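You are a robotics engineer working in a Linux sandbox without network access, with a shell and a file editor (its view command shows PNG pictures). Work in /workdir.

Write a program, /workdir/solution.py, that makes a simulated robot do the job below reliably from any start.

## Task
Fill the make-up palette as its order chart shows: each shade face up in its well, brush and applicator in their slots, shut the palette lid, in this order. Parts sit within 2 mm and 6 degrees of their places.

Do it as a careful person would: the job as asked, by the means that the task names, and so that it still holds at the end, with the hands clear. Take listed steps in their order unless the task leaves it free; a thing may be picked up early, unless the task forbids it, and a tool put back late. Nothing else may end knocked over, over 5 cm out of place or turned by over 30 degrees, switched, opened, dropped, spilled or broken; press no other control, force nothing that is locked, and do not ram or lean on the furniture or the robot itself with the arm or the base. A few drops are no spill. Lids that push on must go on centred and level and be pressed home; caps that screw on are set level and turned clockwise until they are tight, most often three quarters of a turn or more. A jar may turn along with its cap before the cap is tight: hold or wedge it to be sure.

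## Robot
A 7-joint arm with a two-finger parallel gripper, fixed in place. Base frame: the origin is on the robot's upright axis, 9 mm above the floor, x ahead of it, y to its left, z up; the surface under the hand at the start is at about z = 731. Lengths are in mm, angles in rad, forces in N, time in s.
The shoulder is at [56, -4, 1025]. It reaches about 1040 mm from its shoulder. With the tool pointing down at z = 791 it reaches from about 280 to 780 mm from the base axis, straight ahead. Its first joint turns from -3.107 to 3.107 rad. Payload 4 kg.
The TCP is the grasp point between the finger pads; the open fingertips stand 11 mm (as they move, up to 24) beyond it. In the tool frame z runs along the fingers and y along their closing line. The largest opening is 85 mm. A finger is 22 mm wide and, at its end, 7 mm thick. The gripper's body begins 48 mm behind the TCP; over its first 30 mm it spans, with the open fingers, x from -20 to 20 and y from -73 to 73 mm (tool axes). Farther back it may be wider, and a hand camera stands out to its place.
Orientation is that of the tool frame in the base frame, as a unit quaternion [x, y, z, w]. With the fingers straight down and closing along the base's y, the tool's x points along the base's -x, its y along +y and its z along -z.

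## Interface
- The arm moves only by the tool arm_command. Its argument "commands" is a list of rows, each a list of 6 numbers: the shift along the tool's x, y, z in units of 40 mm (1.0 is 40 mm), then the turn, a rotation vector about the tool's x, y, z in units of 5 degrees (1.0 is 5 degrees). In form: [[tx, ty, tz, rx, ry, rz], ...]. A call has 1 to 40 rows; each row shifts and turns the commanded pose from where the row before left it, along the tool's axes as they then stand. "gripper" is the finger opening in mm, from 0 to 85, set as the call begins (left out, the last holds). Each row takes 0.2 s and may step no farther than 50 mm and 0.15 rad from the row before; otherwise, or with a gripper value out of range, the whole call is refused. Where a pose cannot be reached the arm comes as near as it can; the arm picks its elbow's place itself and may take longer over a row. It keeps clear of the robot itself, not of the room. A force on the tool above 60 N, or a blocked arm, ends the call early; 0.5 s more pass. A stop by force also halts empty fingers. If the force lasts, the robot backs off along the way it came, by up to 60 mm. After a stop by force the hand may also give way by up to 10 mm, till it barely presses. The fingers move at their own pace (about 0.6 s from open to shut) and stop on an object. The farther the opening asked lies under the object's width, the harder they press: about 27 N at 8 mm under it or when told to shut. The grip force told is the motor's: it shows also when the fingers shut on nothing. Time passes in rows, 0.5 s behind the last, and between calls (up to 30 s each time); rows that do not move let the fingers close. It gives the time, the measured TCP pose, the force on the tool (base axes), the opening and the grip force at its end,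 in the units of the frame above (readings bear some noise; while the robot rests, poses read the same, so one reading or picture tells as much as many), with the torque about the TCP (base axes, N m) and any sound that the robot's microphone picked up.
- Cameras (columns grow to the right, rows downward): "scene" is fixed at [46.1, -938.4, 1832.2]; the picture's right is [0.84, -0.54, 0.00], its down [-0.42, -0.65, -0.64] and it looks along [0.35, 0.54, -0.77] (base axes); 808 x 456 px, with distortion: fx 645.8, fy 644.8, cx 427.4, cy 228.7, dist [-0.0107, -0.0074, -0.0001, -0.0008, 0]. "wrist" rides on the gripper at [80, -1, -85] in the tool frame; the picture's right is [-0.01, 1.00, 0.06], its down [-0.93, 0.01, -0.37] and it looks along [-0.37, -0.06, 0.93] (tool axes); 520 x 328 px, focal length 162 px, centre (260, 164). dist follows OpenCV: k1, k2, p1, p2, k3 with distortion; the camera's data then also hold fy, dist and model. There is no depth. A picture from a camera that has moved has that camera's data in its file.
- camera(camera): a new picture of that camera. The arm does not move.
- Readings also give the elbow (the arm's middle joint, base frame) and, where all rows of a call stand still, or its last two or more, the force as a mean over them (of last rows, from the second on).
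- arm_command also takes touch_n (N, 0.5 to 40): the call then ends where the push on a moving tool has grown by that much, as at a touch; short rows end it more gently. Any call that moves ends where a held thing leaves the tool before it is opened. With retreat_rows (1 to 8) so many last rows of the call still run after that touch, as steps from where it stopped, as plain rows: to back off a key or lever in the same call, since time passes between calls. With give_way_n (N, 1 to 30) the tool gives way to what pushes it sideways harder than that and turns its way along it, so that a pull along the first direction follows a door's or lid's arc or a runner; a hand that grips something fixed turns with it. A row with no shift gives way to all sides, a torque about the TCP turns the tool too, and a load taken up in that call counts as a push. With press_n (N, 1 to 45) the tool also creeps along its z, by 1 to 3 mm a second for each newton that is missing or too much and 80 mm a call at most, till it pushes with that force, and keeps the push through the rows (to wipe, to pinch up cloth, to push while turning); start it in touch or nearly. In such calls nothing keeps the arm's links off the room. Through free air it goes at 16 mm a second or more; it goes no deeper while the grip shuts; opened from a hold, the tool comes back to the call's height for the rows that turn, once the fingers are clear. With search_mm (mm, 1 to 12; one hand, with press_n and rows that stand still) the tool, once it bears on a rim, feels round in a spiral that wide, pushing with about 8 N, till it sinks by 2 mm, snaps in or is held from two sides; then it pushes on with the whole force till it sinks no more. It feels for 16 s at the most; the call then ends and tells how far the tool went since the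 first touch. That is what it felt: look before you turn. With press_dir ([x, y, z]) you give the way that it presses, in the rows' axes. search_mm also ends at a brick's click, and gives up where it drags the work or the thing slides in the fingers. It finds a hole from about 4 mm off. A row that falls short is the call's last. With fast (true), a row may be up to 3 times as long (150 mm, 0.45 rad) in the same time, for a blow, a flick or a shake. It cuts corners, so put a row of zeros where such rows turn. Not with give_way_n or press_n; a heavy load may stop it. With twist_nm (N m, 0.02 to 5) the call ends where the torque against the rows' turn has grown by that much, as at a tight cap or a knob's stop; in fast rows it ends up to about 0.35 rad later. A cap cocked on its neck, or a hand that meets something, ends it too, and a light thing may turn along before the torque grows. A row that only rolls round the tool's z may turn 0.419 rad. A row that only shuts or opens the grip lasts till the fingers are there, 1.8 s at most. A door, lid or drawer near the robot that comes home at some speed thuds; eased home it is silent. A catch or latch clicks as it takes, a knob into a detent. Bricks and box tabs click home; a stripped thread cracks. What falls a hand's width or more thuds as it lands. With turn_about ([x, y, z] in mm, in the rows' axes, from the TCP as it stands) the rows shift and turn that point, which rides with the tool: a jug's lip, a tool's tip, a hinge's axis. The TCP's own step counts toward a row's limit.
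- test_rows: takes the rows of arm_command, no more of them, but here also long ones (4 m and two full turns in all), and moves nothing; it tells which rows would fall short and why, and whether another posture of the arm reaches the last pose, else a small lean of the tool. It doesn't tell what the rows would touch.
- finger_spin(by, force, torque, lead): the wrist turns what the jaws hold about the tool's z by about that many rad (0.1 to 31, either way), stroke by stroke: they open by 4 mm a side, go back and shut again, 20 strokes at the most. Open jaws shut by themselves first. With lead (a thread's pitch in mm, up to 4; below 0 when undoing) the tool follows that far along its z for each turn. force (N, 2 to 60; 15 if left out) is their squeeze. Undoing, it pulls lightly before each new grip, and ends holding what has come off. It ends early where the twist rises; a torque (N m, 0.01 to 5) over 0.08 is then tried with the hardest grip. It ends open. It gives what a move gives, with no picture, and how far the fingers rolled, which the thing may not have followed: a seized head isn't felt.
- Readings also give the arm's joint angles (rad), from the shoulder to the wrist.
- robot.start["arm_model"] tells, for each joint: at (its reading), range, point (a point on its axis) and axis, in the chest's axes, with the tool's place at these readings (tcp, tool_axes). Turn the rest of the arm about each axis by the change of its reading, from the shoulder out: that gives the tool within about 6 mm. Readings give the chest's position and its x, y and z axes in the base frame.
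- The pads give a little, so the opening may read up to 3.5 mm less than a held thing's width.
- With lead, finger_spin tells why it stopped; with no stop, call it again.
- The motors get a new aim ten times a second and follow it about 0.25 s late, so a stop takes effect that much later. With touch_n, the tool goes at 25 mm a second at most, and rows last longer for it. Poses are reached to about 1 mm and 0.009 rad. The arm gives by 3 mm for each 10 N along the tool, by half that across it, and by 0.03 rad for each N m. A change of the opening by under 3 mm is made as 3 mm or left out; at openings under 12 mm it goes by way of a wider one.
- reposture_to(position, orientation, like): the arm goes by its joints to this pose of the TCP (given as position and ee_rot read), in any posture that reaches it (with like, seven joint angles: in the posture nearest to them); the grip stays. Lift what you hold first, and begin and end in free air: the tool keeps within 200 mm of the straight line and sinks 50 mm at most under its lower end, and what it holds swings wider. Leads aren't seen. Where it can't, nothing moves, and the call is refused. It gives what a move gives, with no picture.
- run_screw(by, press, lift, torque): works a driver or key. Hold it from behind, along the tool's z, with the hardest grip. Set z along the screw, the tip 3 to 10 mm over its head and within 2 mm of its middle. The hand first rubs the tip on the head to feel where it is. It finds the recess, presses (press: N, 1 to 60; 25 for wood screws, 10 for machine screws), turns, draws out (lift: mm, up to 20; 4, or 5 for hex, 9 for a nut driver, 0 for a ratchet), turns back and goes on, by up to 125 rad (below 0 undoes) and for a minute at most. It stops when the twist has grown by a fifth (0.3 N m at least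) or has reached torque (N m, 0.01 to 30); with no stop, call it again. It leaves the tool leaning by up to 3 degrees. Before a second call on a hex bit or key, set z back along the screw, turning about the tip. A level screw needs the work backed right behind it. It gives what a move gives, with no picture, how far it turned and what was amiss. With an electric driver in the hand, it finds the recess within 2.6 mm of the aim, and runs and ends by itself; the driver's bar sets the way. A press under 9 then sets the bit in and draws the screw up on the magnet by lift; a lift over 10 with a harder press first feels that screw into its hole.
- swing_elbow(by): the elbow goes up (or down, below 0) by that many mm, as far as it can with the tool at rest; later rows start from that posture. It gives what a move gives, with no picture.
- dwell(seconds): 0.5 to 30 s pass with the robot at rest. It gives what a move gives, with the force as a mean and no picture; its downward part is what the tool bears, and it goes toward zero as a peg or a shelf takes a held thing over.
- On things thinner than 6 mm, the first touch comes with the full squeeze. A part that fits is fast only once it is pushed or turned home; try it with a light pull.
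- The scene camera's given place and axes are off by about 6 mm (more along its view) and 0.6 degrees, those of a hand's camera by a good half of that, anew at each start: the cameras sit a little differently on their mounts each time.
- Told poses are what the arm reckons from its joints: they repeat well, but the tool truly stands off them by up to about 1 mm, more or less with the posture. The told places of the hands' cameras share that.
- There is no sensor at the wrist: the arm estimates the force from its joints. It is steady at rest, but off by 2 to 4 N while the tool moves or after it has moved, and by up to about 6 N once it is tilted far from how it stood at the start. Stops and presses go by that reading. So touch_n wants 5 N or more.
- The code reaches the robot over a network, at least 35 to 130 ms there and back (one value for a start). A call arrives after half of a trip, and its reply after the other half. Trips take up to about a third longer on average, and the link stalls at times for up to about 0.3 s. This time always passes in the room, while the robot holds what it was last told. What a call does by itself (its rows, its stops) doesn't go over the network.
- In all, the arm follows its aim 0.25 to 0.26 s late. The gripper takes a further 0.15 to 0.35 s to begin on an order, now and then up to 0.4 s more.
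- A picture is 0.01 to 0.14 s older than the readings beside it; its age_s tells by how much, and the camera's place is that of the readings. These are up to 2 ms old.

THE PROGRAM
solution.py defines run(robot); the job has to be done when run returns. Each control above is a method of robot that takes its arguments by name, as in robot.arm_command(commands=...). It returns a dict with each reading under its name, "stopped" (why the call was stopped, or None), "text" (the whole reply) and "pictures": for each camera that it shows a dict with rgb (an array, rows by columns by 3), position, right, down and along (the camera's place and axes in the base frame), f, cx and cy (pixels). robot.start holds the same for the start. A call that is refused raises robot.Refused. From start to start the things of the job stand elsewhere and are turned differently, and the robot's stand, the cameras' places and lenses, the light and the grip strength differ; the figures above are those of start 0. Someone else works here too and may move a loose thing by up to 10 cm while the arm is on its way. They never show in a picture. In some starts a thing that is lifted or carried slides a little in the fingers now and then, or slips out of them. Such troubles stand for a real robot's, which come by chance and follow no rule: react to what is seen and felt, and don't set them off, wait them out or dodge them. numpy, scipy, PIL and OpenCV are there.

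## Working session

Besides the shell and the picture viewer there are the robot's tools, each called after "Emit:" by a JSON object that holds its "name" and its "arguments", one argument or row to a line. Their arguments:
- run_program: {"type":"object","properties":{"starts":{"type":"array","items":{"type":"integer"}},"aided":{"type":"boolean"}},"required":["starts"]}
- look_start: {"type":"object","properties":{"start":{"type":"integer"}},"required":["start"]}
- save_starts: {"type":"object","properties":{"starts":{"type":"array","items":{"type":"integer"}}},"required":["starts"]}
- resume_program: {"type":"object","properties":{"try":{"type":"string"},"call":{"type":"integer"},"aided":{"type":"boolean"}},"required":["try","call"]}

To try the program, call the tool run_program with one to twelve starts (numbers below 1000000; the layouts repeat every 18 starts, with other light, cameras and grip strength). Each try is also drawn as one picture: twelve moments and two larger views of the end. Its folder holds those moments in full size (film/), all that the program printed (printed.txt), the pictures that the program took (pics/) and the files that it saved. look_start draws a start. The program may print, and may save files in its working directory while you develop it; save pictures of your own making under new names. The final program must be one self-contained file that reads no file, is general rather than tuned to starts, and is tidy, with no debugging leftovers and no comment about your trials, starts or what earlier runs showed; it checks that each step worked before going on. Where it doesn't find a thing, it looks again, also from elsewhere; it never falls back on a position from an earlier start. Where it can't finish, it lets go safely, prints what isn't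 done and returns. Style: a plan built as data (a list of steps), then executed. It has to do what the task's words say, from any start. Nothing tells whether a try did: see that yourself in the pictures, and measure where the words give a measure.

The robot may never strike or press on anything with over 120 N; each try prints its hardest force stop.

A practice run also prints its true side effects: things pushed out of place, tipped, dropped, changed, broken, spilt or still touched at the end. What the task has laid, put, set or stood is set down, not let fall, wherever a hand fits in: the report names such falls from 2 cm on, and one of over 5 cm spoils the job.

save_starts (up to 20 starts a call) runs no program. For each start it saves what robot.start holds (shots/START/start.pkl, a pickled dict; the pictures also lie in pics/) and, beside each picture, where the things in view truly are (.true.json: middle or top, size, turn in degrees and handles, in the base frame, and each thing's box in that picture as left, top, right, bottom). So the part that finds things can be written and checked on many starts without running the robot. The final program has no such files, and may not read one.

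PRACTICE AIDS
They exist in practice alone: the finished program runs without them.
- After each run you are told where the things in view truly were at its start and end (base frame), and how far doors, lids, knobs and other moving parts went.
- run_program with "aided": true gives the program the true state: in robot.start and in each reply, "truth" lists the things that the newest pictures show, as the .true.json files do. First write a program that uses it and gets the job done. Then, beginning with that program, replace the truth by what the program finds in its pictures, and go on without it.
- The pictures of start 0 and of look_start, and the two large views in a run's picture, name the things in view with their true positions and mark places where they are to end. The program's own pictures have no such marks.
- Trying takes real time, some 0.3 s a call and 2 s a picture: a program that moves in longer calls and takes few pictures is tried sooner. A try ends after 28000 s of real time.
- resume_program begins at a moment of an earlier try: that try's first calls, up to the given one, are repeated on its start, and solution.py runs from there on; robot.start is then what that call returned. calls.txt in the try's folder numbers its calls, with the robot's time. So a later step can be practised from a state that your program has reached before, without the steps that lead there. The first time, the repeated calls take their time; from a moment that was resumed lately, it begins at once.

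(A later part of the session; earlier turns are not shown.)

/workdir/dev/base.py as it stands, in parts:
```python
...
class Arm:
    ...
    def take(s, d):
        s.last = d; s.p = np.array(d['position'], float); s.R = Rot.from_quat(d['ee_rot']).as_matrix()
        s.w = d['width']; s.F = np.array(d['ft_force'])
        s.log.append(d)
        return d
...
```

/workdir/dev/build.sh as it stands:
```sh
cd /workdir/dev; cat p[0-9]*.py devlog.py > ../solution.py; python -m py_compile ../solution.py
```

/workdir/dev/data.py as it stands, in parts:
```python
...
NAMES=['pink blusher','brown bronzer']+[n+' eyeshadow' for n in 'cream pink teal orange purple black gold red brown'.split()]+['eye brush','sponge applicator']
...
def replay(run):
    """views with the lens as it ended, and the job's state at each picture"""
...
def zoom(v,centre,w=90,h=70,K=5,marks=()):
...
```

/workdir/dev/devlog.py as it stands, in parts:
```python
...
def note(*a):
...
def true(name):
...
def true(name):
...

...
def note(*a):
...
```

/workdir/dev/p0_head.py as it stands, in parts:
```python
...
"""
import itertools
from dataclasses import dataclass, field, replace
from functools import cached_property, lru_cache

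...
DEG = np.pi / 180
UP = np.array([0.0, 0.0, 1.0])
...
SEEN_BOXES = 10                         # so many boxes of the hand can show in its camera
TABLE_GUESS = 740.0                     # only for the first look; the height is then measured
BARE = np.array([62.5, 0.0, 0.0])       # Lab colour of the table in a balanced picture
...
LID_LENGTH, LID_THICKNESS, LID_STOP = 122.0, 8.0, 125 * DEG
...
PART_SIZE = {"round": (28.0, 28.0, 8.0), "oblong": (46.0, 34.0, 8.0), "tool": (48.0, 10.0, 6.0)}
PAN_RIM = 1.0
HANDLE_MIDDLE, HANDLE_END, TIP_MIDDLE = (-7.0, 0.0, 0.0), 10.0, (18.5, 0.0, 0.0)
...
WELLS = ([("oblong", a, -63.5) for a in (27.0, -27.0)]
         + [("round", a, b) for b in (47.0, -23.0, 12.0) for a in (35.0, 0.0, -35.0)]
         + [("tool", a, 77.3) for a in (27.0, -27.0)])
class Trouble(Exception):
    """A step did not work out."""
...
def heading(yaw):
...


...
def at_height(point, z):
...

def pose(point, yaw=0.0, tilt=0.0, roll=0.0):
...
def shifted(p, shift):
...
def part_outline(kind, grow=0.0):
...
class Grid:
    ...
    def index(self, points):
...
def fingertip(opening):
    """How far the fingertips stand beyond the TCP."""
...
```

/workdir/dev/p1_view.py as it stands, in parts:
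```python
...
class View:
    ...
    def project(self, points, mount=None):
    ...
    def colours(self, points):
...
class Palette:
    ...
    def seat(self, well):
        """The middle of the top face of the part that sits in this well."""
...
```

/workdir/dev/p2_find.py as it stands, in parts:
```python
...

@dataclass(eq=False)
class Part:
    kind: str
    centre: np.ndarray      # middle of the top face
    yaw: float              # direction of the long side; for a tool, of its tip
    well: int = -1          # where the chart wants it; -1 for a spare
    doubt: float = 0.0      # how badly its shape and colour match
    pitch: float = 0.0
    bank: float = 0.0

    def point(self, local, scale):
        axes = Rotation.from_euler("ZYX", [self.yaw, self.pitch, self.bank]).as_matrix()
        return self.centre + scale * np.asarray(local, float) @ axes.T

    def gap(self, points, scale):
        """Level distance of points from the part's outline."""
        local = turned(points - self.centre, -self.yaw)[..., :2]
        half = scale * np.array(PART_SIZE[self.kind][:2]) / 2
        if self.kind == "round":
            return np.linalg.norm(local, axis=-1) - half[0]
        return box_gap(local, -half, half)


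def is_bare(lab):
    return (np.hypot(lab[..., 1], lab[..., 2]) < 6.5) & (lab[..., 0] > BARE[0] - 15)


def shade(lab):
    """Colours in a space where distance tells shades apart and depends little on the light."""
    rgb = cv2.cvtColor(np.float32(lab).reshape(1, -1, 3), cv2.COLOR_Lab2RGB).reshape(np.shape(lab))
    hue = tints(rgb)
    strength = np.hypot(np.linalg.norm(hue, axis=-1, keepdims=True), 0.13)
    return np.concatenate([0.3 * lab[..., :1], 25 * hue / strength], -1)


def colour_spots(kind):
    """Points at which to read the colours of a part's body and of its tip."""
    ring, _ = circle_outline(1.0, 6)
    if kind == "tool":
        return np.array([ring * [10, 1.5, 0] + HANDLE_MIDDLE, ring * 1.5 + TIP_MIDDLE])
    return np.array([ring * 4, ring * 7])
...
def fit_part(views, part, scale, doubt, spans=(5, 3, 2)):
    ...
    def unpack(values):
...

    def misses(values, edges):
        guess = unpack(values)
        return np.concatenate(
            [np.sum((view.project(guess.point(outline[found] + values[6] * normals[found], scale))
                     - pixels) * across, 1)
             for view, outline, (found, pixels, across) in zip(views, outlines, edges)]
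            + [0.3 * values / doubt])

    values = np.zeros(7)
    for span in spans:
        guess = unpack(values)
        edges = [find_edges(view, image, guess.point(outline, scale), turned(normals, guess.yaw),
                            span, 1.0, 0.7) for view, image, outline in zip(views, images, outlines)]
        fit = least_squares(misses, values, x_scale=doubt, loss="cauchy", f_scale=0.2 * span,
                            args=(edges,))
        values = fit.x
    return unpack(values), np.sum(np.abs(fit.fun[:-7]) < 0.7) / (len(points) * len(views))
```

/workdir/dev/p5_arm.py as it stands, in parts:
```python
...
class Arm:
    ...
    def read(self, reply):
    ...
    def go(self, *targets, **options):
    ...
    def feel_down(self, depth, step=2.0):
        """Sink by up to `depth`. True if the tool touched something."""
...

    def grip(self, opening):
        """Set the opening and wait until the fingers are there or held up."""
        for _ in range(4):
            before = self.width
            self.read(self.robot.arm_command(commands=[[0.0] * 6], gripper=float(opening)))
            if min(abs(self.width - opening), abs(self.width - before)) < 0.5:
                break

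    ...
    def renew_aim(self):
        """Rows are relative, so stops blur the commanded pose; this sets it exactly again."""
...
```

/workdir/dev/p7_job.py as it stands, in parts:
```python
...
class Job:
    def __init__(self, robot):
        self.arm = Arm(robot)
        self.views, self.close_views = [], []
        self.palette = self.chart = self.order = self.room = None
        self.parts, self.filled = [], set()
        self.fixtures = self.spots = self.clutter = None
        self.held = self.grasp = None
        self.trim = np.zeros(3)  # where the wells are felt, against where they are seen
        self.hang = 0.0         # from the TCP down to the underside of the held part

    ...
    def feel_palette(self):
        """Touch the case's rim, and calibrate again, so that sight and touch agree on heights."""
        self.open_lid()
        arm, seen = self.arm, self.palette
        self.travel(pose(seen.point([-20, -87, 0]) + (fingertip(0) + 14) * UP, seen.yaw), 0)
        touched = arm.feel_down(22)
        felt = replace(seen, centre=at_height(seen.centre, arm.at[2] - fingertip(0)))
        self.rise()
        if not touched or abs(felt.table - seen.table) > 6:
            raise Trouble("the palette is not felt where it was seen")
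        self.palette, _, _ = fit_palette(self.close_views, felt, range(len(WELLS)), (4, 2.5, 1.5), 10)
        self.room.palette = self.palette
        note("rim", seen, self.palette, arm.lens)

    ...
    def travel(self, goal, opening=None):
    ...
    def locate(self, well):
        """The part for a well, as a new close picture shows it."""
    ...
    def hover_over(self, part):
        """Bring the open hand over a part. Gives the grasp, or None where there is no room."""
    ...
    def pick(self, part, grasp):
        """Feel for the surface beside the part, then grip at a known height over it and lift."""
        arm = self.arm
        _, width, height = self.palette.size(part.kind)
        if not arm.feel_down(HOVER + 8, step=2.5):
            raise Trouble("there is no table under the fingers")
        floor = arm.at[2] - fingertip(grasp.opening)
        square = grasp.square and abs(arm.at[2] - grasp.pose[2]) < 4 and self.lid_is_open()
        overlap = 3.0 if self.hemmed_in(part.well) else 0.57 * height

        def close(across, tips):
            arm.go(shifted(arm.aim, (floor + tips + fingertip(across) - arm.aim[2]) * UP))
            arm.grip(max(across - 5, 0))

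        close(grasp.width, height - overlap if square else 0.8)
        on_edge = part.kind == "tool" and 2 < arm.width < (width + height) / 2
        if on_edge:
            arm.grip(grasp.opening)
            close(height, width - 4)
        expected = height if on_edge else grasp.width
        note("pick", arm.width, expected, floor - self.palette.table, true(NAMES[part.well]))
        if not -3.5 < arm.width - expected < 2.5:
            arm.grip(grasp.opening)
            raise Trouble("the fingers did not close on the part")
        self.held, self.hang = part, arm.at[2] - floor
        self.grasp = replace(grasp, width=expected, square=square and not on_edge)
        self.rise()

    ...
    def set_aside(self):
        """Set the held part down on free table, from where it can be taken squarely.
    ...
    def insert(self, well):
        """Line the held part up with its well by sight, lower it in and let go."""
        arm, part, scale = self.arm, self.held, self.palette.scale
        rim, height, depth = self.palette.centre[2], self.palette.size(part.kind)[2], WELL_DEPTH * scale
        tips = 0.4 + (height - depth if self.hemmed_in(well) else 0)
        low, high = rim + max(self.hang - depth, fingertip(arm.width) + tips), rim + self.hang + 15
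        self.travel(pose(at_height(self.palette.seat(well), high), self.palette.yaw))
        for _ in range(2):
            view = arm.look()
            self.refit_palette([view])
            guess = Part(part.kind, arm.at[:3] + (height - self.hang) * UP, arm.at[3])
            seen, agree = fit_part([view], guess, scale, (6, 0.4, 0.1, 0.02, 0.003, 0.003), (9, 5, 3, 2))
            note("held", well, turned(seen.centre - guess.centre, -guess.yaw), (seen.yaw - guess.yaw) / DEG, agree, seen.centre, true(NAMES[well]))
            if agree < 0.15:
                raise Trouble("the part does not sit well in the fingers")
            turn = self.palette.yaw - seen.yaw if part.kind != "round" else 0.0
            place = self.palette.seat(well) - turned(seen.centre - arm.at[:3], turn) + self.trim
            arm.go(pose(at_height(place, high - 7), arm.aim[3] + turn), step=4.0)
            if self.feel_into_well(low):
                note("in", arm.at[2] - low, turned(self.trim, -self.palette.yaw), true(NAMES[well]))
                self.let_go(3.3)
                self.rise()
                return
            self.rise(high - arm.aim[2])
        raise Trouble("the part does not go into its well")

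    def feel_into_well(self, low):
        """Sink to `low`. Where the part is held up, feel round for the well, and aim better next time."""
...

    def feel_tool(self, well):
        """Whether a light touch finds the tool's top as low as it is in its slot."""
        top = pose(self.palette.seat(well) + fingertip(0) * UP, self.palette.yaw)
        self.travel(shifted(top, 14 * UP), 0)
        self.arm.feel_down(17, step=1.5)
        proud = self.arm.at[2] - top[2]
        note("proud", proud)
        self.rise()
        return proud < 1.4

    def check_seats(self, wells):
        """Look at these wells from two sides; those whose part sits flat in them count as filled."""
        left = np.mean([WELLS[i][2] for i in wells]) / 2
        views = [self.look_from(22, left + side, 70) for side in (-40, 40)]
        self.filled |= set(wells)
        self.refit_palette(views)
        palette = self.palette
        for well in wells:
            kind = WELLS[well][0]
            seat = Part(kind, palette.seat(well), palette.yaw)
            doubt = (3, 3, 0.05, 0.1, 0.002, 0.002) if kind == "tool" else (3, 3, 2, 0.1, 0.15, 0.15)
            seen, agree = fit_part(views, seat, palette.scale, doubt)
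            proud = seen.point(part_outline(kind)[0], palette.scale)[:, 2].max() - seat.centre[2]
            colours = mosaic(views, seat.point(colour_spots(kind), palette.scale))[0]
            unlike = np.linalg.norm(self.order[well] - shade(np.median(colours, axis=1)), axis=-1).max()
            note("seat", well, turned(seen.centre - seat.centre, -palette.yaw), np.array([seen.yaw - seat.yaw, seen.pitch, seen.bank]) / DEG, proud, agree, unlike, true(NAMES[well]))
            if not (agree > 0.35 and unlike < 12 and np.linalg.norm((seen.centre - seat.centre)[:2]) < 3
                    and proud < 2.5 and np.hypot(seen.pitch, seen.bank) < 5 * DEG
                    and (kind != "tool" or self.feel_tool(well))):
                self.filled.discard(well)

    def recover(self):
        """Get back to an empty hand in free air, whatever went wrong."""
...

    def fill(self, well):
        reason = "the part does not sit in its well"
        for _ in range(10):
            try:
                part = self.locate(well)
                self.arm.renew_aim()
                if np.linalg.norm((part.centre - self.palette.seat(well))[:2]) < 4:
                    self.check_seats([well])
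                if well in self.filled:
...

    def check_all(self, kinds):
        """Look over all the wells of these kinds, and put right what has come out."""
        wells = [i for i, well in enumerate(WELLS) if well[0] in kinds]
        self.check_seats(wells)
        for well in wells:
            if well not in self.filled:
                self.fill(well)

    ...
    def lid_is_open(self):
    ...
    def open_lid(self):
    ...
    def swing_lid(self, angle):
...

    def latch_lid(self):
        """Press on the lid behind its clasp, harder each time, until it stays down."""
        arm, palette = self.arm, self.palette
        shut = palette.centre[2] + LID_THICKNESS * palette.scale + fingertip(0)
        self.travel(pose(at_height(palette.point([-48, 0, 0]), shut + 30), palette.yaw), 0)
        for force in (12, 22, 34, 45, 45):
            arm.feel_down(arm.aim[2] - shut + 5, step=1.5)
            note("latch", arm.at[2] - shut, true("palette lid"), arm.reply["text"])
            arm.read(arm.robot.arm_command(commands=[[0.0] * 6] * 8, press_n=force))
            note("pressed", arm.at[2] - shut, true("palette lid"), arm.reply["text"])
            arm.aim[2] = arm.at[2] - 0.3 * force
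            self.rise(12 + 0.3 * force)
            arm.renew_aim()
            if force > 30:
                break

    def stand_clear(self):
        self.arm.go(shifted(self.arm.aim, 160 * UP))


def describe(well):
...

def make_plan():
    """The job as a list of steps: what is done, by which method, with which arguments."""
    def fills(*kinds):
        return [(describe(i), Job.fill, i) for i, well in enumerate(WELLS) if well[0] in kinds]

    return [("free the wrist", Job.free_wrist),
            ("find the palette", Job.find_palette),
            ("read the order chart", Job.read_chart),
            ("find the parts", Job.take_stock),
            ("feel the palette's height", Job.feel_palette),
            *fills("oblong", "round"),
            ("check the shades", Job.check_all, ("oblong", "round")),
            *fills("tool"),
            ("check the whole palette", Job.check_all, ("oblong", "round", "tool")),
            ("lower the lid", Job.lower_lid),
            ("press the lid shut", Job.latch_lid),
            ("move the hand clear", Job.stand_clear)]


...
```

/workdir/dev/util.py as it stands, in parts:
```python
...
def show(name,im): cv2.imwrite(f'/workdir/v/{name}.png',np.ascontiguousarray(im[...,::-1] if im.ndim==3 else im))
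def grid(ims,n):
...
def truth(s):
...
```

```bash
cd /workdir/dev; grep "^fitted P(tool\|^in .*\|TROUBLE" ../runs/015_start11/dev.txt | tail -16 | cut -c1-130; cat > t14.py <<'E'
from data import *
ims=[]
for run in sys.argv[1:]:
    V,S,TT=replay(run); n=max(k for k,s in S.items() if s['held'] is None and V[k].opening>80 and abs(V[k].tool[2]-s['palette'][0][2]-70)<3) if 1 else 0
    ims.append(zoom(V[n],S[n]['palette'][0],230,150,2))
show('a',grid(ims,2))
E
sed -i "s/if s\['held'\] is None/if s['palette'] and s['held'] is None/" t14.py; python t14.py 015_start11 015_start3
```

```text
in -0.53 [-0.   -0.48  0.  ] TRUE [[548.0, 59.0, 759.0], 126.0, 0]
fitted P(tool [ 548.3 -214.4  747.7] y19.9 w11 d6.3 p0.1 b-0.2) 1.0 TRUE [[547.0, -215.0, 745.0], -70.0, 0]
TROUBLE stopped in row 7: the held thing left the tool; the commanded pose is now the measured one
fitted P(tool [ 607.2 -151.5  747.7] y316.5 w11 d6.4 p-0.0 b0.0) 1.0 TRUE [[607.0, -153.0, 745.0], 47.0, 180]
in 0.62 [-0.52 -0.48  0.  ] TRUE [[610.0, 121.0, 758.0], 89.0, 180]
fitted P(tool [ 525.3 -162.2  747.7] y26.5 w12 d8.7 p-0.1 b0.1) 1.0 TRUE [[524.0, -164.0, 745.0], -63.0, 0]
TROUBLE stopped in row 6: the held thing left the tool; the commanded pose is now the measured one
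fitted P(tool [536.4 -76.1 747.7] y18.3 w12 d8.8 p-0.3 b0.1) 1.0 TRUE [[536.0, -78.0, 745.0], -72.0, 0]
fitted P(tool [ 592.4 -142.2  747.7] y343.2 w12 d7.9 p-8.1 b0.0) 1.0 TRUE [[592.0, -143.0, 745.0], -105.0, 0]
TROUBLE the part does not sit well in the fingers
fitted P(tool [443.7  81.4 747.7] y12.5 w12 d6.7 p-0.5 b0.0) 1.0 TRUE [[443.0, 80.0, 745.0], -78.0, 0]
TROUBLE the part does not sit well in the fingers
fitted P(tool [441.9  80.7 747.7] y10.1 w12 d7.6 p-0.2 b-0.0) 0.91 TRUE [[442.0, 80.0, 745.0], -78.0, 0]
TROUBLE the part does not sit well in the fingers
fitted P(tool [442.9  80.9 747.7] y11.9 w12 d7.4 p-0.3 b0.0) 0.91 TRUE [[443.0, 79.0, 745.0], -78.0, 0]
in 0.42 [-0.52 -0.48  0.  ] TRUE [[556.0, 123.0, 758.0], -91.0, 0]
```

View /workdir/v/a.png

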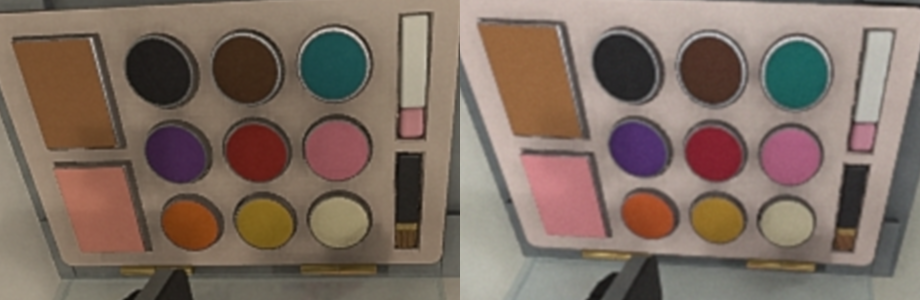

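```bash
cd /workdir/dev && ls ../shots | wc -l && python - <<'E'
s=open('p2_find.py').read()
s=s.replace('''    def misses(values, edges):
        guess = unpack(values)
        return np.concatenate(
            [np.sum((view.project(guess.point(outline[found] + values[6] * normals[found], scale))
                     - pixels) * across, 1)
             for view, outline, (found, pixels, across) in zip(views, outlines, edges)]
            + [0.3 * values / doubt])
''','''    def misses(values, edges, usual):
        guess = unpack(values)
        pixels_off = np.concatenate(
            [np.sum((view.project(guess.point(outline[found] + values[6] * normals[found], scale))
                     - pixels) * across, 1)
             for view, outline, (found, pixels, across) in zip(views, outlines, edges)])
        softened = np.sign(pixels_off) * usual * np.sqrt(np.log1p((pixels_off / usual) ** 2))
        return np.r_[softened, 0.3 * values / doubt]
''')
s=s.replace('''        fit = least_squares(misses, values, x_scale=doubt, loss="cauchy", f_scale=0.2 * span,
                            args=(edges,))
''','''        fit = least_squares(misses, values, x_scale=doubt, args=(edges, 0.2 * span))
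''').replace("np.abs(fit.fun[:-7]) < 0.7","np.abs(fit.fun[:-7]) < 0.48")
s+='''

def slide_in_jaws(view, part, scale):
    """How far a held part sits along the jaws from where it is thought to be."""
    length, width, height = PART_SIZE[part.kind]
    if part.kind == "tool":
        ends = ((-length / 2, -height), (HANDLE_END, 0), (length / 2, -FACE_DROP))
        points = np.array([(x, y, z) for x, z in ends for y in np.linspace(-3, 3, 5)])
        normals = np.tile([1.0, 0, 0], (len(points), 1))
    else:
        (face, normals), (body, out) = part_outline(part.kind, -PAN_RIM), part_outline(part.kind)
        ends, near = np.abs(normals[:, 0]) > 0.6, out[:, 0] < -0.6
        points = np.vstack([face[ends] - FACE_DROP * UP, body[near] - height * UP])
        normals = np.vstack([normals[ends], out[near]])
    slides = np.arange(-9, 9, 0.1)
    points = points + slides[:, None, None] * [1, 0, 0]
    inner, edge, outer = (view.colours(part.point(points + k * normals, scale)) for k in (-0.8, 0, 0.8))
    steps = np.sum((outer - edge) * (edge - inner), -1).clip(0) ** 0.25
    score = ndimage.gaussian_filter1d(steps.mean(1), 3) * (1 - 0.04 * np.abs(slides))
    return scale * slides[score.argmax()], score
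'''
open('p2_find.py','w').write(s)
s=open('p0_head.py').read()
s=s.replace("PAN_RIM = 1.0","PAN_RIM, FACE_DROP = 1.0, 0.5")
open('p0_head.py','w').write(s)
E
cat > t15.py <<'E'
from data import *
from scipy.signal import find_peaks
for run in sys.argv[1:]:
  V,S,TT=replay(run); out=[]; seen={}
  for n,s in S.items():
    w=s['held']
    if w is not None and seen.get(w,0)<(3 if w>10 else 1):
        seen[w]=seen.get(w,0)+1
        v=V[n]; k=WELLS[w][0]; sc=s['palette'][2]
        g=Part(k,v.tool[:3]+(PART_SIZE[k][2]*sc-s['hang'])*UP+(3 if w>10 else 0)*heading(v.tool[3]),v.tool[3])
        a,score=slide_in_jaws(v,g,sc); p=np.sort(score[find_peaks(score,distance=15)[0]])
        t=TT[n].get(NAMES[w]); t=(np.array(t['centre'])-g.centre)@heading(g.yaw) if t else np.nan
        out.append(f'{w}:{a:.1f}/{t:.1f} {p[-2]/p[-1]:.1f}')
  print(run,' | '.join(out))
E
python t15.py 014_start4 015_start{6,10,11,3}
```

```text
29
014_start4 0:-0.2/-0.1 0.4 | 1:-0.3/-0.5 0.5 | 2:0.9/0.4 0.6 | 3:0.8/0.2 0.5 | 4:-0.0/-0.5 0.4 | 5:-0.3/-0.4 0.4 | 6:-0.2/-0.7 0.4 | 7:-0.1/0.1 0.4 | 8:-0.6/-1.1 0.4 | 9:-0.5/-0.7 0.5 | 10:-0.8/-0.8 0.5 | 11:-0.9/0.6 0.9
015_start6 0:0.6/0.4 0.4 | 1:-0.0/-0.5 0.5 | 2:0.5/-0.5 0.6 | 3:-0.0/-0.7 0.4 | 4:-0.4/-1.2 0.4 | 5:-0.0/-0.5 0.4 | 6:0.5/0.4 0.4 | 7:-0.1/-0.1 0.4 | 8:1.1/0.9 0.5 | 9:-0.0/-0.4 0.4 | 10:-0.5/-0.4 0.5 | 11:0.1/0.2 0.6 | 12:0.4/0.8 0.4 | 12:0.6/-0.1 0.4 | 12:0.2/-0.6 0.5
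015_start10 0:0.4/-0.4 0.4 | 1:-0.1/0.1 0.4 | 2:1.8/0.3 0.6 | 3:-0.0/-0.3 0.4 | 4:-0.0/-1.0 0.4 | 5:0.3/0.2 0.4 | 6:0.1/0.2 0.4 | 7:-0.2/-0.5 0.4 | 8:1.1/0.1 0.4 | 9:-0.8/-0.4 0.4 | 10:-0.0/-0.1 0.4 | 11:-0.9/-0.4 0.6 | 12:0.4/-0.5 0.6 | 12:0.6/-0.7 0.4 | 12:-0.0/-0.7 0.7
015_start11 0:0.6/0.4 0.4 | 1:0.3/-0.6 0.5 | 2:0.8/-0.2 0.7 | 3:0.6/0.3 0.4 | 4:-0.3/-0.1 0.4 | 5:0.4/-0.8 0.4 | 6:0.5/-0.2 0.4 | 7:0.4/0.2 0.4 | 8:0.8/0.1 0.4 | 9:0.4/-0.2 0.4 | 10:0.3/0.5 0.4 | 11:-0.4/0.1 0.7 | 12:0.7/0.0 0.5 | 12:0.1/-1.0 0.5 | 12:0.6/-0.1 0.8
015_start3 0:-0.4/0.5 0.5 | 1:0.7/1.2 0.5 | 2:0.9/1.1 0.5 | 3:0.7/1.7 0.4 | 4:-0.4/-0.2 0.4 | 5:0.5/1.2 0.4 | 6:-0.3/0.2 0.4 | 7:-0.3/0.3 0.4 | 8:0.9/1.0 0.4 | 9:-0.6/0.6 0.4 | 10:-0.0/0.7 0.4 | 11:-1.8/1.2 0.7 | 12:-0.0/0.1 0.8 | 12:-0.6/-0.2 0.8 | 12:-0.1/0.4 0.8
```

Emit:
{"name": "save_starts", "arguments": {
  "starts": [100,101,102,103,104,105,106,107,108,109,110,111,112,113,114,115,116,117,118,119]
}}

```text
shots/100: start.pkl, pics/000_scene.true.json, pics/000_wrist.true.json
shots/101: start.pkl, pics/000_scene.true.json, pics/000_wrist.true.json
shots/102: start.pkl, pics/000_scene.true.json, pics/000_wrist.true.json
shots/103: start.pkl, pics/000_scene.true.json, pics/000_wrist.true.json
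shots/104: start.pkl, pics/000_scene.true.json, pics/000_wrist.true.json
shots/105: start.pkl, pics/000_scene.true.json, pics/000_wrist.true.json
shots/106: start.pkl, pics/000_scene.true.json, pics/000_wrist.true.json
shots/107: start.pkl, pics/000_scene.true.json, pics/000_wrist.true.json
shots/108: start.pkl, pics/000_scene.true.json, pics/000_wrist.true.json
shots/109: start.pkl, pics/000_scene.true.json, pics/000_wrist.true.json
shots/110: start.pkl, pics/000_scene.true.json, pics/000_wrist.true.json
shots/111: start.pkl, pics/000_scene.true.json, pics/000_wrist.true.json
shots/112: start.pkl, pics/000_scene.true.json, pics/000_wrist.true.json
shots/113: start.pkl, pics/000_scene.true.json, pics/000_wrist.true.json
shots/114: start.pkl, pics/000_scene.true.json, pics/000_wrist.true.json
shots/115: start.pkl, pics/000_scene.true.json, pics/000_wrist.true.json
shots/116: start.pkl, pics/000_scene.true.json, pics/000_wrist.true.json
shots/117: start.pkl, pics/000_scene.true.json, pics/000_wrist.true.json
shots/118: start.pkl, pics/000_scene.true.json, pics/000_wrist.true.json
shots/119: start.pkl, pics/000_scene.true.json, pics/000_wrist.true.json
```

```bash
cd /workdir/dev && cat > t16.py <<'E'
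from util import *
import os
n=0; lids=[]
for s in sorted(map(int,os.listdir('/workdir/shots'))):
    T=truth(s); n+=1
    o=[(k,t['tilt']) for k,t in T.items() if t.get('tilt',0)>2]
    if 'palette lid' in T: lids.append(T['palette lid']['now'])
    if o: print(s,s%18,o)
print(n,min(lids),max(lids))
E
python t16.py
cat > t13.py <<'E'
from data import *
ims=[]
for run,w in (('015_start6',11),('015_start10',11),('015_start11',11),('015_start3',11),('015_start10',2)):
  V,S,TT=replay(run)
  for n,s in S.items():
    if s['held']==w:
        v=V[n]; k=WELLS[s['held']][0]; sc=s['palette'][2]
        g=Part(k,v.tool[:3]+(PART_SIZE[k][2]*sc-s['hang'])*UP+(3 if w>10 else 0)*heading(v.tool[3]),v.tool[3])
        e=np.array([(x,y,z) for x,z in ((-24,-6),(10,0)) for y in (-3,0,3)])
        ims.append(zoom(v,g.centre,44,80,6,[(g.point(part_outline(k)[0],sc),(0,255,0)),(g.point(e if w>10 else part_outline(k)[0]-8*UP,sc),(255,0,0))])); break
show('a',np.uint8(255*(grid(ims,5)/255)**.7))
E
python t13.py
```

```text
0 0 [('sponge applicator', 180)]
8 8 [('eye brush', 90)]
12 12 [('sponge applicator', 23)]
13 13 [('eye brush', 21)]
18 0 [('sponge applicator', 90)]
26 8 [('eye brush', 90)]
30 12 [('sponge applicator', 23)]
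31 13 [('eye brush', 21)]
102 12 [('sponge applicator', 23)]
103 13 [('eye brush', 21)]
108 0 [('sponge applicator', 90)]
116 8 [('eye brush', 90)]
50012 8 [('eye brush', 90)]
49 111.2 125.0
```

View /workdir/v/a.png

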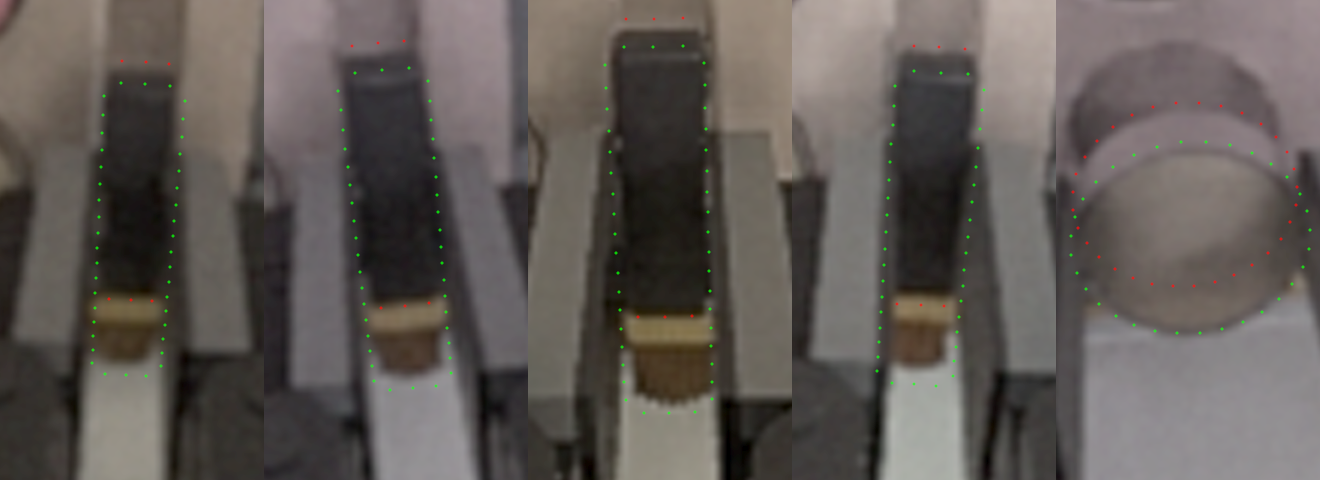

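```bash
cd /workdir/dev && python - <<'E'
s=open('p2_find.py').read()
s=s.replace("ends = ((-length / 2, -height), (HANDLE_END, 0), (length / 2, -FACE_DROP))","ends = ((0.5 - length / 2, 1 - height), (HANDLE_END, 0), (length / 2 - 0.5, -1))")
open('p2_find.py','w').write(s)
E
python t15.py 014_start4 015_start{6,10,11,3} | sed 's/ 0:.* 11:/ 11:/'
python - <<'E'
s=open('p2_find.py').read()
s=s.replace("return scale * slides[score.argmax()], score","return scale * slides[score.argmax()]")
open('p2_find.py','w').write(s)
s=open('p5_arm.py').read()
s=s.replace('''    def grip(self, opening):''','''    def press(self, force):
        """Push along the tool with this force, from a touch, and then ease off."""
        self.read(self.robot.arm_command(commands=[[0.0] * 6] * 10, press_n=force))
        self.aim = shifted(self.aim, (self.at[2] - self.aim[2] - ARM_GIVE * force) * UP)
        self.go(shifted(self.aim, (ARM_GIVE * force + 16) * UP), step=8.0)
        self.renew_aim()

    def grip(self, opening):''')
open('p5_arm.py','w').write(s)
s=open('p0_head.py').read()
s=s.replace("TABLE_GUESS =","ARM_GIVE = 0.3                          # along the tool, for each newton\nTABLE_GUESS =")
open('p0_head.py','w').write(s)
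s=open('p7_job.py').read()
a=s.index("            guess = Part(part.kind, arm.at[:3]"); b=s.index("            if self.feel_into_well(low):")
s=s[:a]+'''            top = arm.at[:3] + self.lead * heading(arm.at[3]) + (height - self.hang) * UP
            lead = self.lead + slide_in_jaws(view, Part(part.kind, top, arm.at[3]), scale)
            note("held", well, lead - self.lead, 0, 0, 0, 1, top, true(NAMES[well]))
            place = self.palette.seat(well) - lead * heading(self.palette.yaw) + self.trim
            arm.go(pose(at_height(place, high - 7), arm.aim[3] + self.palette.yaw - arm.at[3]), step=4.0)
'''+s[b:]
s=s.replace("""        self.held, self.hang = part, arm.at[2] - floor
""","""        self.held, self.hang = part, arm.at[2] - floor
        self.lead = (part.centre - arm.at[:3]) @ heading(arm.at[3])
""")
s=s.replace("""        self.hang = 0.0 ""","""        self.lead = 0.0         # from the TCP along the jaws to the middle of the held part
        self.hang = 0.0 """)
s=s.replace('''    def feel_tool(self, well):
        """Whether a light touch finds the tool's top as low as it is in its slot."""''','''    def feel_seat(self, well):
        """Whether a light touch finds a part's top as low as it is in its well."""''')
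s=s.replace("""            if not (agree > 0.35 and unlike < 12 and np.linalg.norm((seen.centre - seat.centre)[:2]) < 3
                    and proud < 2.5 and np.hypot(seen.pitch, seen.bank) < 5 * DEG
                    and (kind != "tool" or self.feel_tool(well))):
""","""            there = agree > 0.3 and unlike < 12 and np.linalg.norm((seen.centre - seat.centre)[:2]) < 4
            flat = kind != "tool" and proud < 2.5 and np.hypot(seen.pitch, seen.bank) < 4 * DEG
            if not (there and (flat or self.feel_seat(well))):
""")
s=s.replace('''        """Look at these wells from two sides; those whose part sits flat in them count as filled."""''','''        """Look at these wells from two sides, and feel where the look leaves a doubt.
        Those whose part sits flat in them count as filled."""''')
a=s.index("    def fill(self, well):"); b=s.index("    def check_all(")
s=s[:a]+'''    def take(self, well):
        """Get a square hold of a well's part. One that is hard to get at is first moved to free
        table, with the lid swung out of the way if need be. False if the part is in its well."""
        for _ in range(5):
            part = self.locate(well)
            self.arm.renew_aim()
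            if np.linalg.norm((part.centre - self.palette.seat(well))[:2]) < 4:
                self.check_seats([well])
                if well in self.filled:
                    return False
            grasp = self.hover_over(part)
            if grasp:
                self.pick(part, grasp)
                if self.grasp.square:
                    return True
                self.set_aside()
                self.open_lid()
            elif self.lid_is_open():
                self.swing_lid(62 * DEG)
            else:
                raise Trouble("the hand has no room at the part")
        raise Trouble("the part cannot be taken squarely")

    def fill(self, well):
        if self.take(well):
            self.insert(well)
            self.check_seats([well])
        if well not in self.filled:
            raise Trouble("the part does not sit in its well")

'''+s[b:]
s=s.replace('''        left = np.mean([WELLS[i][2] for i in wells]) / 2
''','''        self.open_lid()
        left = np.mean([WELLS[i][2] for i in wells]) / 2
''')
a=s.index("    def latch_lid(self):"); b=s.index("    def stand_clear(")
s=s[:a]+'''    def latch_lid(self):
        """Press on the lid behind its clasp, harder each time, until a touch finds it down."""
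        arm, palette = self.arm, self.palette
        shut = pose(palette.point([-52, 0, LID_THICKNESS]) + fingertip(0) * UP, palette.yaw)
        self.travel(shifted(shut, 25 * UP), 0)
        arm.feel_down(30, step=1.5)
        for force in (14, 26, 36, 45):
            arm.press(force)
            touched = arm.feel_down(arm.aim[2] - shut[2] + 5, step=1.5)
            note("latch", force, arm.at[2] - shut[2], true("palette lid"))
            if touched and abs(arm.at[2] - shut[2]) < 1.5:
                return
        raise Trouble("the lid's catch does not take")

'''+s[b:]
a=s.index("def make_plan():")
s=s[:a]+'''@dataclass
class Step:
    name: str
    method: object
    arguments: tuple = ()
    tries: int = 3
    vital: bool = True      # if not, a later step takes up what this one leaves undone


def make_plan():
    def fills(*kinds):
        return [Step(describe(i), Job.fill, (i,), tries=5, vital=False)
                for i, well in enumerate(WELLS) if well[0] in kinds]

    return [Step("free the wrist", Job.free_wrist),
            Step("find the palette", Job.find_palette),
            Step("read the order chart", Job.read_chart),
            Step("find the parts", Job.take_stock),
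            Step("feel the palette's height", Job.feel_palette),
            *fills("oblong", "round"),
            Step("have all shades in their wells", Job.check_all, ("oblong", "round"), tries=5),
            *fills("tool"),
            Step("have all parts in their places", Job.check_all, tuple(PART_SIZE), tries=5),
            Step("lower the lid", Job.lower_lid),
            Step("press the lid shut", Job.latch_lid),
            Step("move the hand clear", Job.stand_clear)]


def carry_out(job, step, faults):
    """Try a step until it has worked. Gives what went wrong last if it never has."""
    for _ in range(step.tries):
        try:
            step.method(job, *step.arguments)
            return None
        except faults as fault:
            reason = str(fault)
            note("TROUBLE", reason); print("trouble", step.arguments, reason[:50])
        with suppress(*faults):
            job.recover()
    return reason


def run(robot):
    job, plan = Job(robot), make_plan()
    for number, step in enumerate(plan):
        note("STEP", step.name)
        reason = carry_out(job, step, (Trouble, robot.Refused))
        if reason and step.vital:
            undone = [describe(i) for i in range(len(WELLS)) if i not in job.filled]
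            undone += [later.name for later in plan[number:] if later.vital]
            print(f"Could not {step.name}: {reason}.\\nNot done: {'; '.join(undone)}.")
            return
    print("The palette is filled and shut.")
'''
s=s.replace("def check_all(self, kinds):","def check_all(self, *kinds):")
open('p7_job.py','w').write(s)
s=open('p0_head.py').read()
s=s.replace("import itertools\n","import itertools\nfrom contextlib import suppress\n")
open('p0_head.py','w').write(s)
E
bash build.sh
```

```text
014_start4 11:-0.0/0.6 0.4
015_start6 11:-0.1/0.2 0.5 | 12:0.1/0.8 0.4 | 12:0.1/-0.1 0.4 | 12:-0.2/-0.6 0.4
015_start10 11:-0.0/-0.4 0.4 | 12:-0.1/-0.5 0.4 | 12:-0.0/-0.7 0.4 | 12:-0.6/-0.7 0.4
015_start11 11:0.2/0.1 0.4 | 12:0.2/0.0 0.6 | 12:-0.5/-1.0 0.5 | 12:-0.2/-0.1 0.4
015_start3 11:-0.8/1.2 0.5 | 12:-0.6/0.1 0.4 | 12:-1.5/-0.2 0.4 | 12:-0.9/0.4 0.4
```

Emit:
{"name": "run_program", "arguments": {
  "starts": [8,12,13,2,18],
  "aided": true
}}

```text
start 8: the program ran to its end; ended at 1331 s after 940 calls; force stops 1, the hardest at 71 N; side effects: none; picture: runs/017_start8/film.png
truly, at the start (base frame, mm): cream eyeshadow middle [719.0, 215.0, 744.0], turned 119.0 degrees; gold eyeshadow middle [518.0, 206.0, 744.0], turned -116.0 degrees; orange eyeshadow middle [456.0, -196.0, 744.0], turned 60.0 degrees; pink eyeshadow middle [393.0, -293.0, 744.0], turned 99.0 degrees; red eyeshadow middle [604.0, -185.0, 744.0], turned -169.0 degrees; purple eyeshadow middle [473.0, -280.0, 744.0], turned 53.0 degrees; teal eyeshadow middle [647.0, 283.0, 744.0], turned 102.0 degrees; brown eyeshadow middle [444.0, 102.0, 744.0], turned 61.0 degrees; black eyeshadow middle [405.0, 288.0, 744.0], turned -87.0 degrees; pink blusher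 middle [622.0, 157.0, 744.0], turned 106.0 degrees; brown bronzer middle [573.0, 228.0, 744.0], turned -149.0 degrees; eye brush middle [549.0, -248.0, 745.0], turned -87.0 degrees; sponge applicator middle [588.0, -364.0, 743.0], turned -76.0 degrees; palette lid middle [690.0, -1.0, 807.0], turned to 125.0 degrees (shut 0.0, open 125.0); palette case middle [579.0, 7.0, 750.0], turned -94.0 degrees; green eyeshadow middle [660.0, 222.0, 744.0], turned -94.0 degrees
truly, at the end (base frame, mm): cream eyeshadow middle [619.0, 54.0, 755.0], turned 113.0 degrees; gold eyeshadow middle [617.0, 17.0, 755.0], turned -136.0 degrees; orange eyeshadow middle [614.0, -20.0, 755.0], turned 75.0 degrees; pink eyeshadow middle [582.0, 57.0, 755.0], turned 125.0 degrees; red eyeshadow middle [579.0, 19.0, 755.0], turned -158.0 degrees; purple eyeshadow middle [577.0, -18.0, 755.0], turned 63.0 degrees; teal eyeshadow middle [545.0, 59.0, 755.0], turned 82.0 degrees; brown eyeshadow middle [542.0, 22.0, 755.0], turned 57.0 degrees; black eyeshadow middle [539.0, -15.0, 755.0], turned -105.0 degrees; pink blusher middle [602.0, -63.0, 755.0], turned 86.0 degrees; brown bronzer middle [545.0, -59.0, 755.0], turned -94.0 degrees; eye brush middle [581.0, -119.0, 743.0], turned -93.0 degrees; sponge applicator middle [558.0, 203.0, 745.0], turned -68.0 degrees; palette lid middle [689.0, -1.0, 807.0], turned to 125.0 degrees (shut 0.0, open 125.0); blue eyeshadow middle [477.0, -137.0, 744.0], turned -68.0 degrees; palette case middle [579.0, 7.0, 750.0], turned -94.0 degrees
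truly, parts that move: palette lid turns from 0 (shut) to 125 (open) degrees: 125 at the start, 125 to 125 on the way, 125 at the end
trouble (11,) the part cannot be taken squarely
trouble (11,) stopped in row 4: the held thing left the tool; th
trouble (11,) the fingers did not close on the part
trouble (11,) the fingers did not close on the part
trouble (11,) the fingers did not close on the part
trouble (12,) stopped in row 13: the held thing left the tool; t
trouble (12,) the fingers did not close on the part
trouble (12,) the fingers did not close on the part
trouble (12,) the part cannot be taken squarely
trouble (12,) the part cannot be taken squarely
trouble ('round', 'oblong', 'tool') the fingers did not close on the part
trouble ('round', 'oblong', 'tool') the fingers did not close on the part
trouble ('round', 'oblong', 'tool') the fingers did not close on the part
trouble ('round', 'oblong', 'tool') the fingers did not close on the part
trouble ('round', 'oblong', 'tool') the fingers did not close on the part
Could not have all parts in their places: the fingers did not close on the part.
Not done: fill the hinge-side tool slot; fill the front tool slot; have all parts in their places; lower the lid; press the lid shut; move the hand clear.

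start 12: the program ran to its end; ended at 836 s after 551 calls; force stops 0; side effects: none; picture: runs/017_start12/film.png
truly, at the start (base frame, mm): cream eyeshadow middle [484.0, -52.0, 739.0], turned -40.0 degrees; gold eyeshadow middle [460.0, 381.0, 739.0], turned -96.0 degrees; orange eyeshadow middle [660.0, 394.0, 739.0], turned 79.0 degrees; pink eyeshadow middle [440.0, 318.0, 739.0], turned -121.0 degrees; red eyeshadow middle [405.0, 476.0, 739.0], turned -8.0 degrees; purple eyeshadow middle [386.0, -41.0, 739.0], turned -51.0 degrees; teal eyeshadow middle [549.0, 568.0, 739.0], turned -128.0 degrees; brown eyeshadow middle [335.0, -110.0, 739.0], turned 26.0 degrees; black eyeshadow middle [642.0, 331.0, 739.0], turned -94.0 degrees; pink blusher middle [775.0, 45.0, 739.0], turned -40.0 degrees; brown bronzer middle [695.0, 469.0, 739.0], turned -118.0 degrees; eye brush middle [606.0, 1.0, 738.0], turned -98.0 degrees; sponge applicator middle [574.0, -133.0, 747.0], turned -92.0 degrees; palette lid middle [651.0, 201.0, 800.0], turned to 125.0 degrees (shut 0.0, open 125.0); price ticket middle [628.0, -287.0, 761.0], turned -89.0 degrees; grey swab cup middle [515.0, -393.0, 755.0], turned -83.0 degrees
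truly, at the end (base frame, mm): cream eyeshadow middle [580.0, 247.0, 750.0], turned -39.0 degrees; gold eyeshadow middle [580.0, 211.0, 750.0], turned -111.0 degrees; orange eyeshadow middle [581.0, 174.0, 750.0], turned 78.0 degrees; pink eyeshadow middle [543.0, 246.0, 750.0], turned -119.0 degrees; red eyeshadow middle [544.0, 210.0, 750.0], turned -35.0 degrees; purple eyeshadow middle [545.0, 174.0, 750.0], turned -51.0 degrees; teal eyeshadow middle [507.0, 246.0, 750.0], turned -144.0 degrees; brown eyeshadow middle [507.0, 209.0, 750.0], turned 45.0 degrees; black eyeshadow middle [508.0, 173.0, 750.0], turned -16.0 degrees; pink blusher middle [573.0, 132.0, 750.0], turned -89.0 degrees; brown bronzer middle [517.0, 131.0, 750.0], turned 91.0 degrees; eye brush middle [572.0, 279.0, 749.0], turned -89.0 degrees; sponge applicator middle [515.0, 278.0, 749.0], turned -89.0 degrees; palette lid middle [543.0, 198.0, 756.0], turned to -0.0 degrees (shut 0.0, open 125.0); palette case middle [544.0, 198.0, 744.0], turned -89.0 degrees; blue eyeshadow middle [512.0, 11.0, 739.0], turned -80.0 degrees
truly, parts that move: palette lid turns from 0 (shut) to 125 (open) degrees: 125 at the start, -0 to 125 on the way, -0 at the end
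trouble (1,) stopped in row 6: the held thing left the tool; th
trouble (5,) the part does not go into its well
trouble (7,) stopped in row 3: the held thing left the tool; th
The palette is filled and shut.

start 13: the program ran to its end; ended at 890 s after 653 calls; force stops 0; side effects: none; picture: runs/017_start13/film.png
truly, at the start (base frame, mm): cream eyeshadow middle [496.0, 149.0, 737.0], turned 148.0 degrees; gold eyeshadow middle [588.0, 480.0, 737.0], turned 22.0 degrees; orange eyeshadow middle [801.0, -33.0, 737.0], turned 20.0 degrees; pink eyeshadow middle [729.0, -43.0, 737.0], turned -13.0 degrees; red eyeshadow middle [419.0, 250.0, 737.0], turned -38.0 degrees; purple eyeshadow middle [621.0, -29.0, 737.0], turned -59.0 degrees; teal eyeshadow middle [728.0, 429.0, 737.0], turned 125.0 degrees; brown eyeshadow middle [502.0, 225.0, 737.0], turned 72.0 degrees; black eyeshadow middle [599.0, 368.0, 737.0], turned 171.0 degrees; pink blusher middle [405.0, 81.0, 737.0], turned 66.0 degrees; brown bronzer middle [608.0, 534.0, 737.0], turned -111.0 degrees; eye brush middle [656.0, -107.0, 743.0], turned -49.0 degrees; sponge applicator middle [636.0, -196.0, 736.0], turned -81.0 degrees; palette lid middle [697.0, 173.0, 803.0], turned to 112.2 degrees (shut 0.0, open 125.0); palette case middle [607.0, 167.0, 742.0], turned -86.0 degrees; blue eyeshadow middle [530.0, 10.0, 737.0], turned -139.0 degrees
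truly, at the end (base frame, mm): cream eyeshadow middle [637.0, 215.0, 747.0], turned 137.0 degrees; gold eyeshadow middle [639.0, 180.0, 747.0], turned -4.0 degrees; orange eyeshadow middle [642.0, 146.0, 747.0], turned 23.0 degrees; pink eyeshadow middle [603.0, 213.0, 747.0], turned -7.0 degrees; red eyeshadow middle [605.0, 178.0, 747.0], turned -53.0 degrees; purple eyeshadow middle [607.0, 143.0, 747.0], turned -56.0 degrees; teal eyeshadow middle [568.0, 210.0, 747.0], turned 137.0 degrees; brown eyeshadow middle [571.0, 176.0, 747.0], turned 71.0 degrees; black eyeshadow middle [573.0, 141.0, 747.0], turned 159.0 degrees; pink blusher middle [636.0, 105.0, 747.0], turned 94.0 degrees; brown bronzer middle [583.0, 101.0, 747.0], turned -86.0 degrees; eye brush middle [627.0, 244.0, 746.0], turned -86.0 degrees; sponge applicator middle [634.0, -186.0, 736.0], turned -81.0 degrees; palette lid middle [697.0, 172.0, 803.0], turned to 113.0 degrees (shut 0.0, open 125.0); price ticket middle [713.0, -309.0, 762.0], turned -86.0 degrees; grey swab cup middle [565.0, -351.0, 753.0], turned -138.0 degrees
truly, parts that move: palette lid turns from 0 (shut) to 125 (open) degrees: 112.2 at the start, 112.2 to 113 on the way, 113 at the end
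trouble (12,) the fingers did not close on the part
trouble (12,) the fingers did not close on the part
trouble (12,) the fingers did not close on the part
trouble (12,) the fingers did not close on the part
trouble (12,) the fingers did not close on the part
trouble ('round', 'oblong', 'tool') the fingers did not close on the part
trouble ('round', 'oblong', 'tool') the fingers did not close on the part
trouble ('round', 'oblong', 'tool') the fingers did not close on the part
trouble ('round', 'oblong', 'tool') the fingers did not close on the part
trouble ('round', 'oblong', 'tool') the fingers did not close on the part
Could not have all parts in their places: the fingers did not close on the part.
Not done: fill the front tool slot; have all parts in their places; lower the lid; press the lid shut; move the hand clear.

start 2: the program ran to its end; ended at 695 s after 465 calls; force stops 0; side effects: none; picture: runs/017_start2/film.png
truly, at the start (base frame, mm): cream eyeshadow middle [740.0, 67.0, 748.0], turned -116.0 degrees; gold eyeshadow middle [484.0, 68.0, 748.0], turned -121.0 degrees; orange eyeshadow middle [426.0, -40.0, 748.0], turned -119.0 degrees; pink eyeshadow middle [418.0, 177.0, 748.0], turned -10.0 degrees; red eyeshadow middle [361.0, 201.0, 748.0], turned -165.0 degrees; purple eyeshadow middle [466.0, 323.0, 748.0], turned 35.0 degrees; teal eyeshadow middle [397.0, 468.0, 748.0], turned 58.0 degrees; brown eyeshadow middle [658.0, -147.0, 748.0], turned 71.0 degrees; black eyeshadow middle [696.0, 267.0, 748.0], turned -135.0 degrees; pink blusher middle [743.0, -33.0, 748.0], turned -143.0 degrees; brown bronzer middle [322.0, 417.0, 748.0], turned 1.0 degrees; eye brush middle [529.0, -16.0, 747.0], turned -67.0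 degrees; sponge applicator middle [528.0, -159.0, 747.0], turned -79.0 degrees; palette lid middle [685.0, 205.0, 808.0], turned to 125.0 degrees (shut 0.0, open 125.0); palette case middle [580.0, 197.0, 753.0], turned -86.0 degrees
truly, at the end (base frame, mm): cream eyeshadow middle [611.0, 248.0, 758.0], turned 142.0 degrees; gold eyeshadow middle [614.0, 213.0, 758.0], turned -115.0 degrees; orange eyeshadow middle [616.0, 177.0, 758.0], turned -115.0 degrees; pink eyeshadow middle [576.0, 245.0, 758.0], turned -22.0 degrees; red eyeshadow middle [579.0, 210.0, 758.0], turned -175.0 degrees; purple eyeshadow middle [581.0, 174.0, 758.0], turned 23.0 degrees; teal eyeshadow middle [541.0, 243.0, 758.0], turned 5.0 degrees; brown eyeshadow middle [543.0, 207.0, 758.0], turned 73.0 degrees; black eyeshadow middle [545.0, 172.0, 758.0], turned 103.0 degrees; pink blusher middle [612.0, 134.0, 758.0], turned -86.0 degrees; brown bronzer middle [556.0, 131.0, 758.0], turned -86.0 degrees; eye brush middle [601.0, 278.0, 757.0], turned -86.0 degrees; sponge applicator middle [545.0, 275.0, 757.0], turned -86.0 degrees; palette lid middle [578.0, 198.0, 765.0], turned to -0.0 degrees (shut 0.0, open 125.0); palette case middle [579.0, 198.0, 753.0], turned -86.0 degrees; blue eyeshadow middle [571.0, 44.0, 748.0], turned -52.0 degrees
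truly, parts that move: palette lid turns from 0 (shut) to 125 (open) degrees: 125 at the start, -0 to 125 on the way, -0 at the end
trouble (4,) stopped in row 12: the held thing left the tool; t
trouble (10,) stopped in row 8: the held thing left the tool; th
The palette is filled and shut.

start 18: the program ran to its end; ended at 665 s after 442 calls; force stops 0; side effects: none; picture: runs/017_start18/film.png
truly, at the start (base frame, mm): cream eyeshadow middle [379.0, -517.0, 736.0], turned 161.0 degrees; gold eyeshadow middle [348.0, 133.0, 736.0], turned -135.0 degrees; orange eyeshadow middle [582.0, 133.0, 736.0], turned -139.0 degrees; pink eyeshadow middle [730.0, -10.0, 736.0], turned 176.0 degrees; red eyeshadow middle [377.0, -113.0, 736.0], turned 16.0 degrees; purple eyeshadow middle [404.0, -225.0, 736.0], turned -78.0 degrees; teal eyeshadow middle [740.0, -310.0, 736.0], turned -3.0 degrees; brown eyeshadow middle [387.0, -18.0, 736.0], turned 45.0 degrees; black eyeshadow middle [323.0, -249.0, 736.0], turned -61.0 degrees; pink blusher middle [762.0, 161.0, 736.0], turned 119.0 degrees; brown bronzer middle [722.0, 99.0, 736.0], turned 39.0 degrees; eye brush middle [604.0, -434.0, 734.0], turned -75.0 degrees; sponge applicator middle [506.0, -514.0, 737.0], turned -93.0 degrees; palette lid middle [637.0, -169.0, 807.0], turned to 111.3 degrees (shut 0.0, open 125.0); palette case middle [541.0, -163.0, 741.0], turned -94.0 degrees; blue eyeshadow middle [453.0, -340.0, 736.0], turned -86.0 degrees
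truly, at the end (base frame, mm): cream eyeshadow middle [581.0, -115.0, 747.0], turned -173.0 degrees; gold eyeshadow middle [579.0, -152.0, 747.0], turned -143.0 degrees; orange eyeshadow middle [576.0, -189.0, 747.0], turned -150.0 degrees; pink eyeshadow middle [545.0, -113.0, 747.0], turned -122.0 degrees; red eyeshadow middle [542.0, -150.0, 747.0], turned 23.0 degrees; purple eyeshadow middle [540.0, -187.0, 747.0], turned -61.0 degrees; teal eyeshadow middle [507.0, -111.0, 747.0], turned -39.0 degrees; brown eyeshadow middle [505.0, -148.0, 747.0], turned 39.0 degrees; black eyeshadow middle [502.0, -185.0, 747.0], turned -41.0 degrees; pink blusher middle [565.0, -232.0, 747.0], turned 86.0 degrees; brown bronzer middle [508.0, -228.0, 747.0], turned 86.0 degrees; eye brush middle [576.0, -82.0, 746.0], turned -94.0 degrees; sponge applicator middle [517.0, -78.0, 746.0], turned -94.0 degrees; palette lid middle [540.0, -163.0, 754.0], turned to -0.0 degrees (shut 0.0, open 125.0); palette case middle [541.0, -163.0, 741.0], turned -94.0 degrees; blue eyeshadow middle [453.0, -340.0, 736.0], turned -86.0 degrees
truly, parts that move: palette lid turns from 0 (shut) to 125 (open) degrees: 111.3 at the start, -0 to 113.6 on the way, -0 at the end
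The palette is filled and shut.
```

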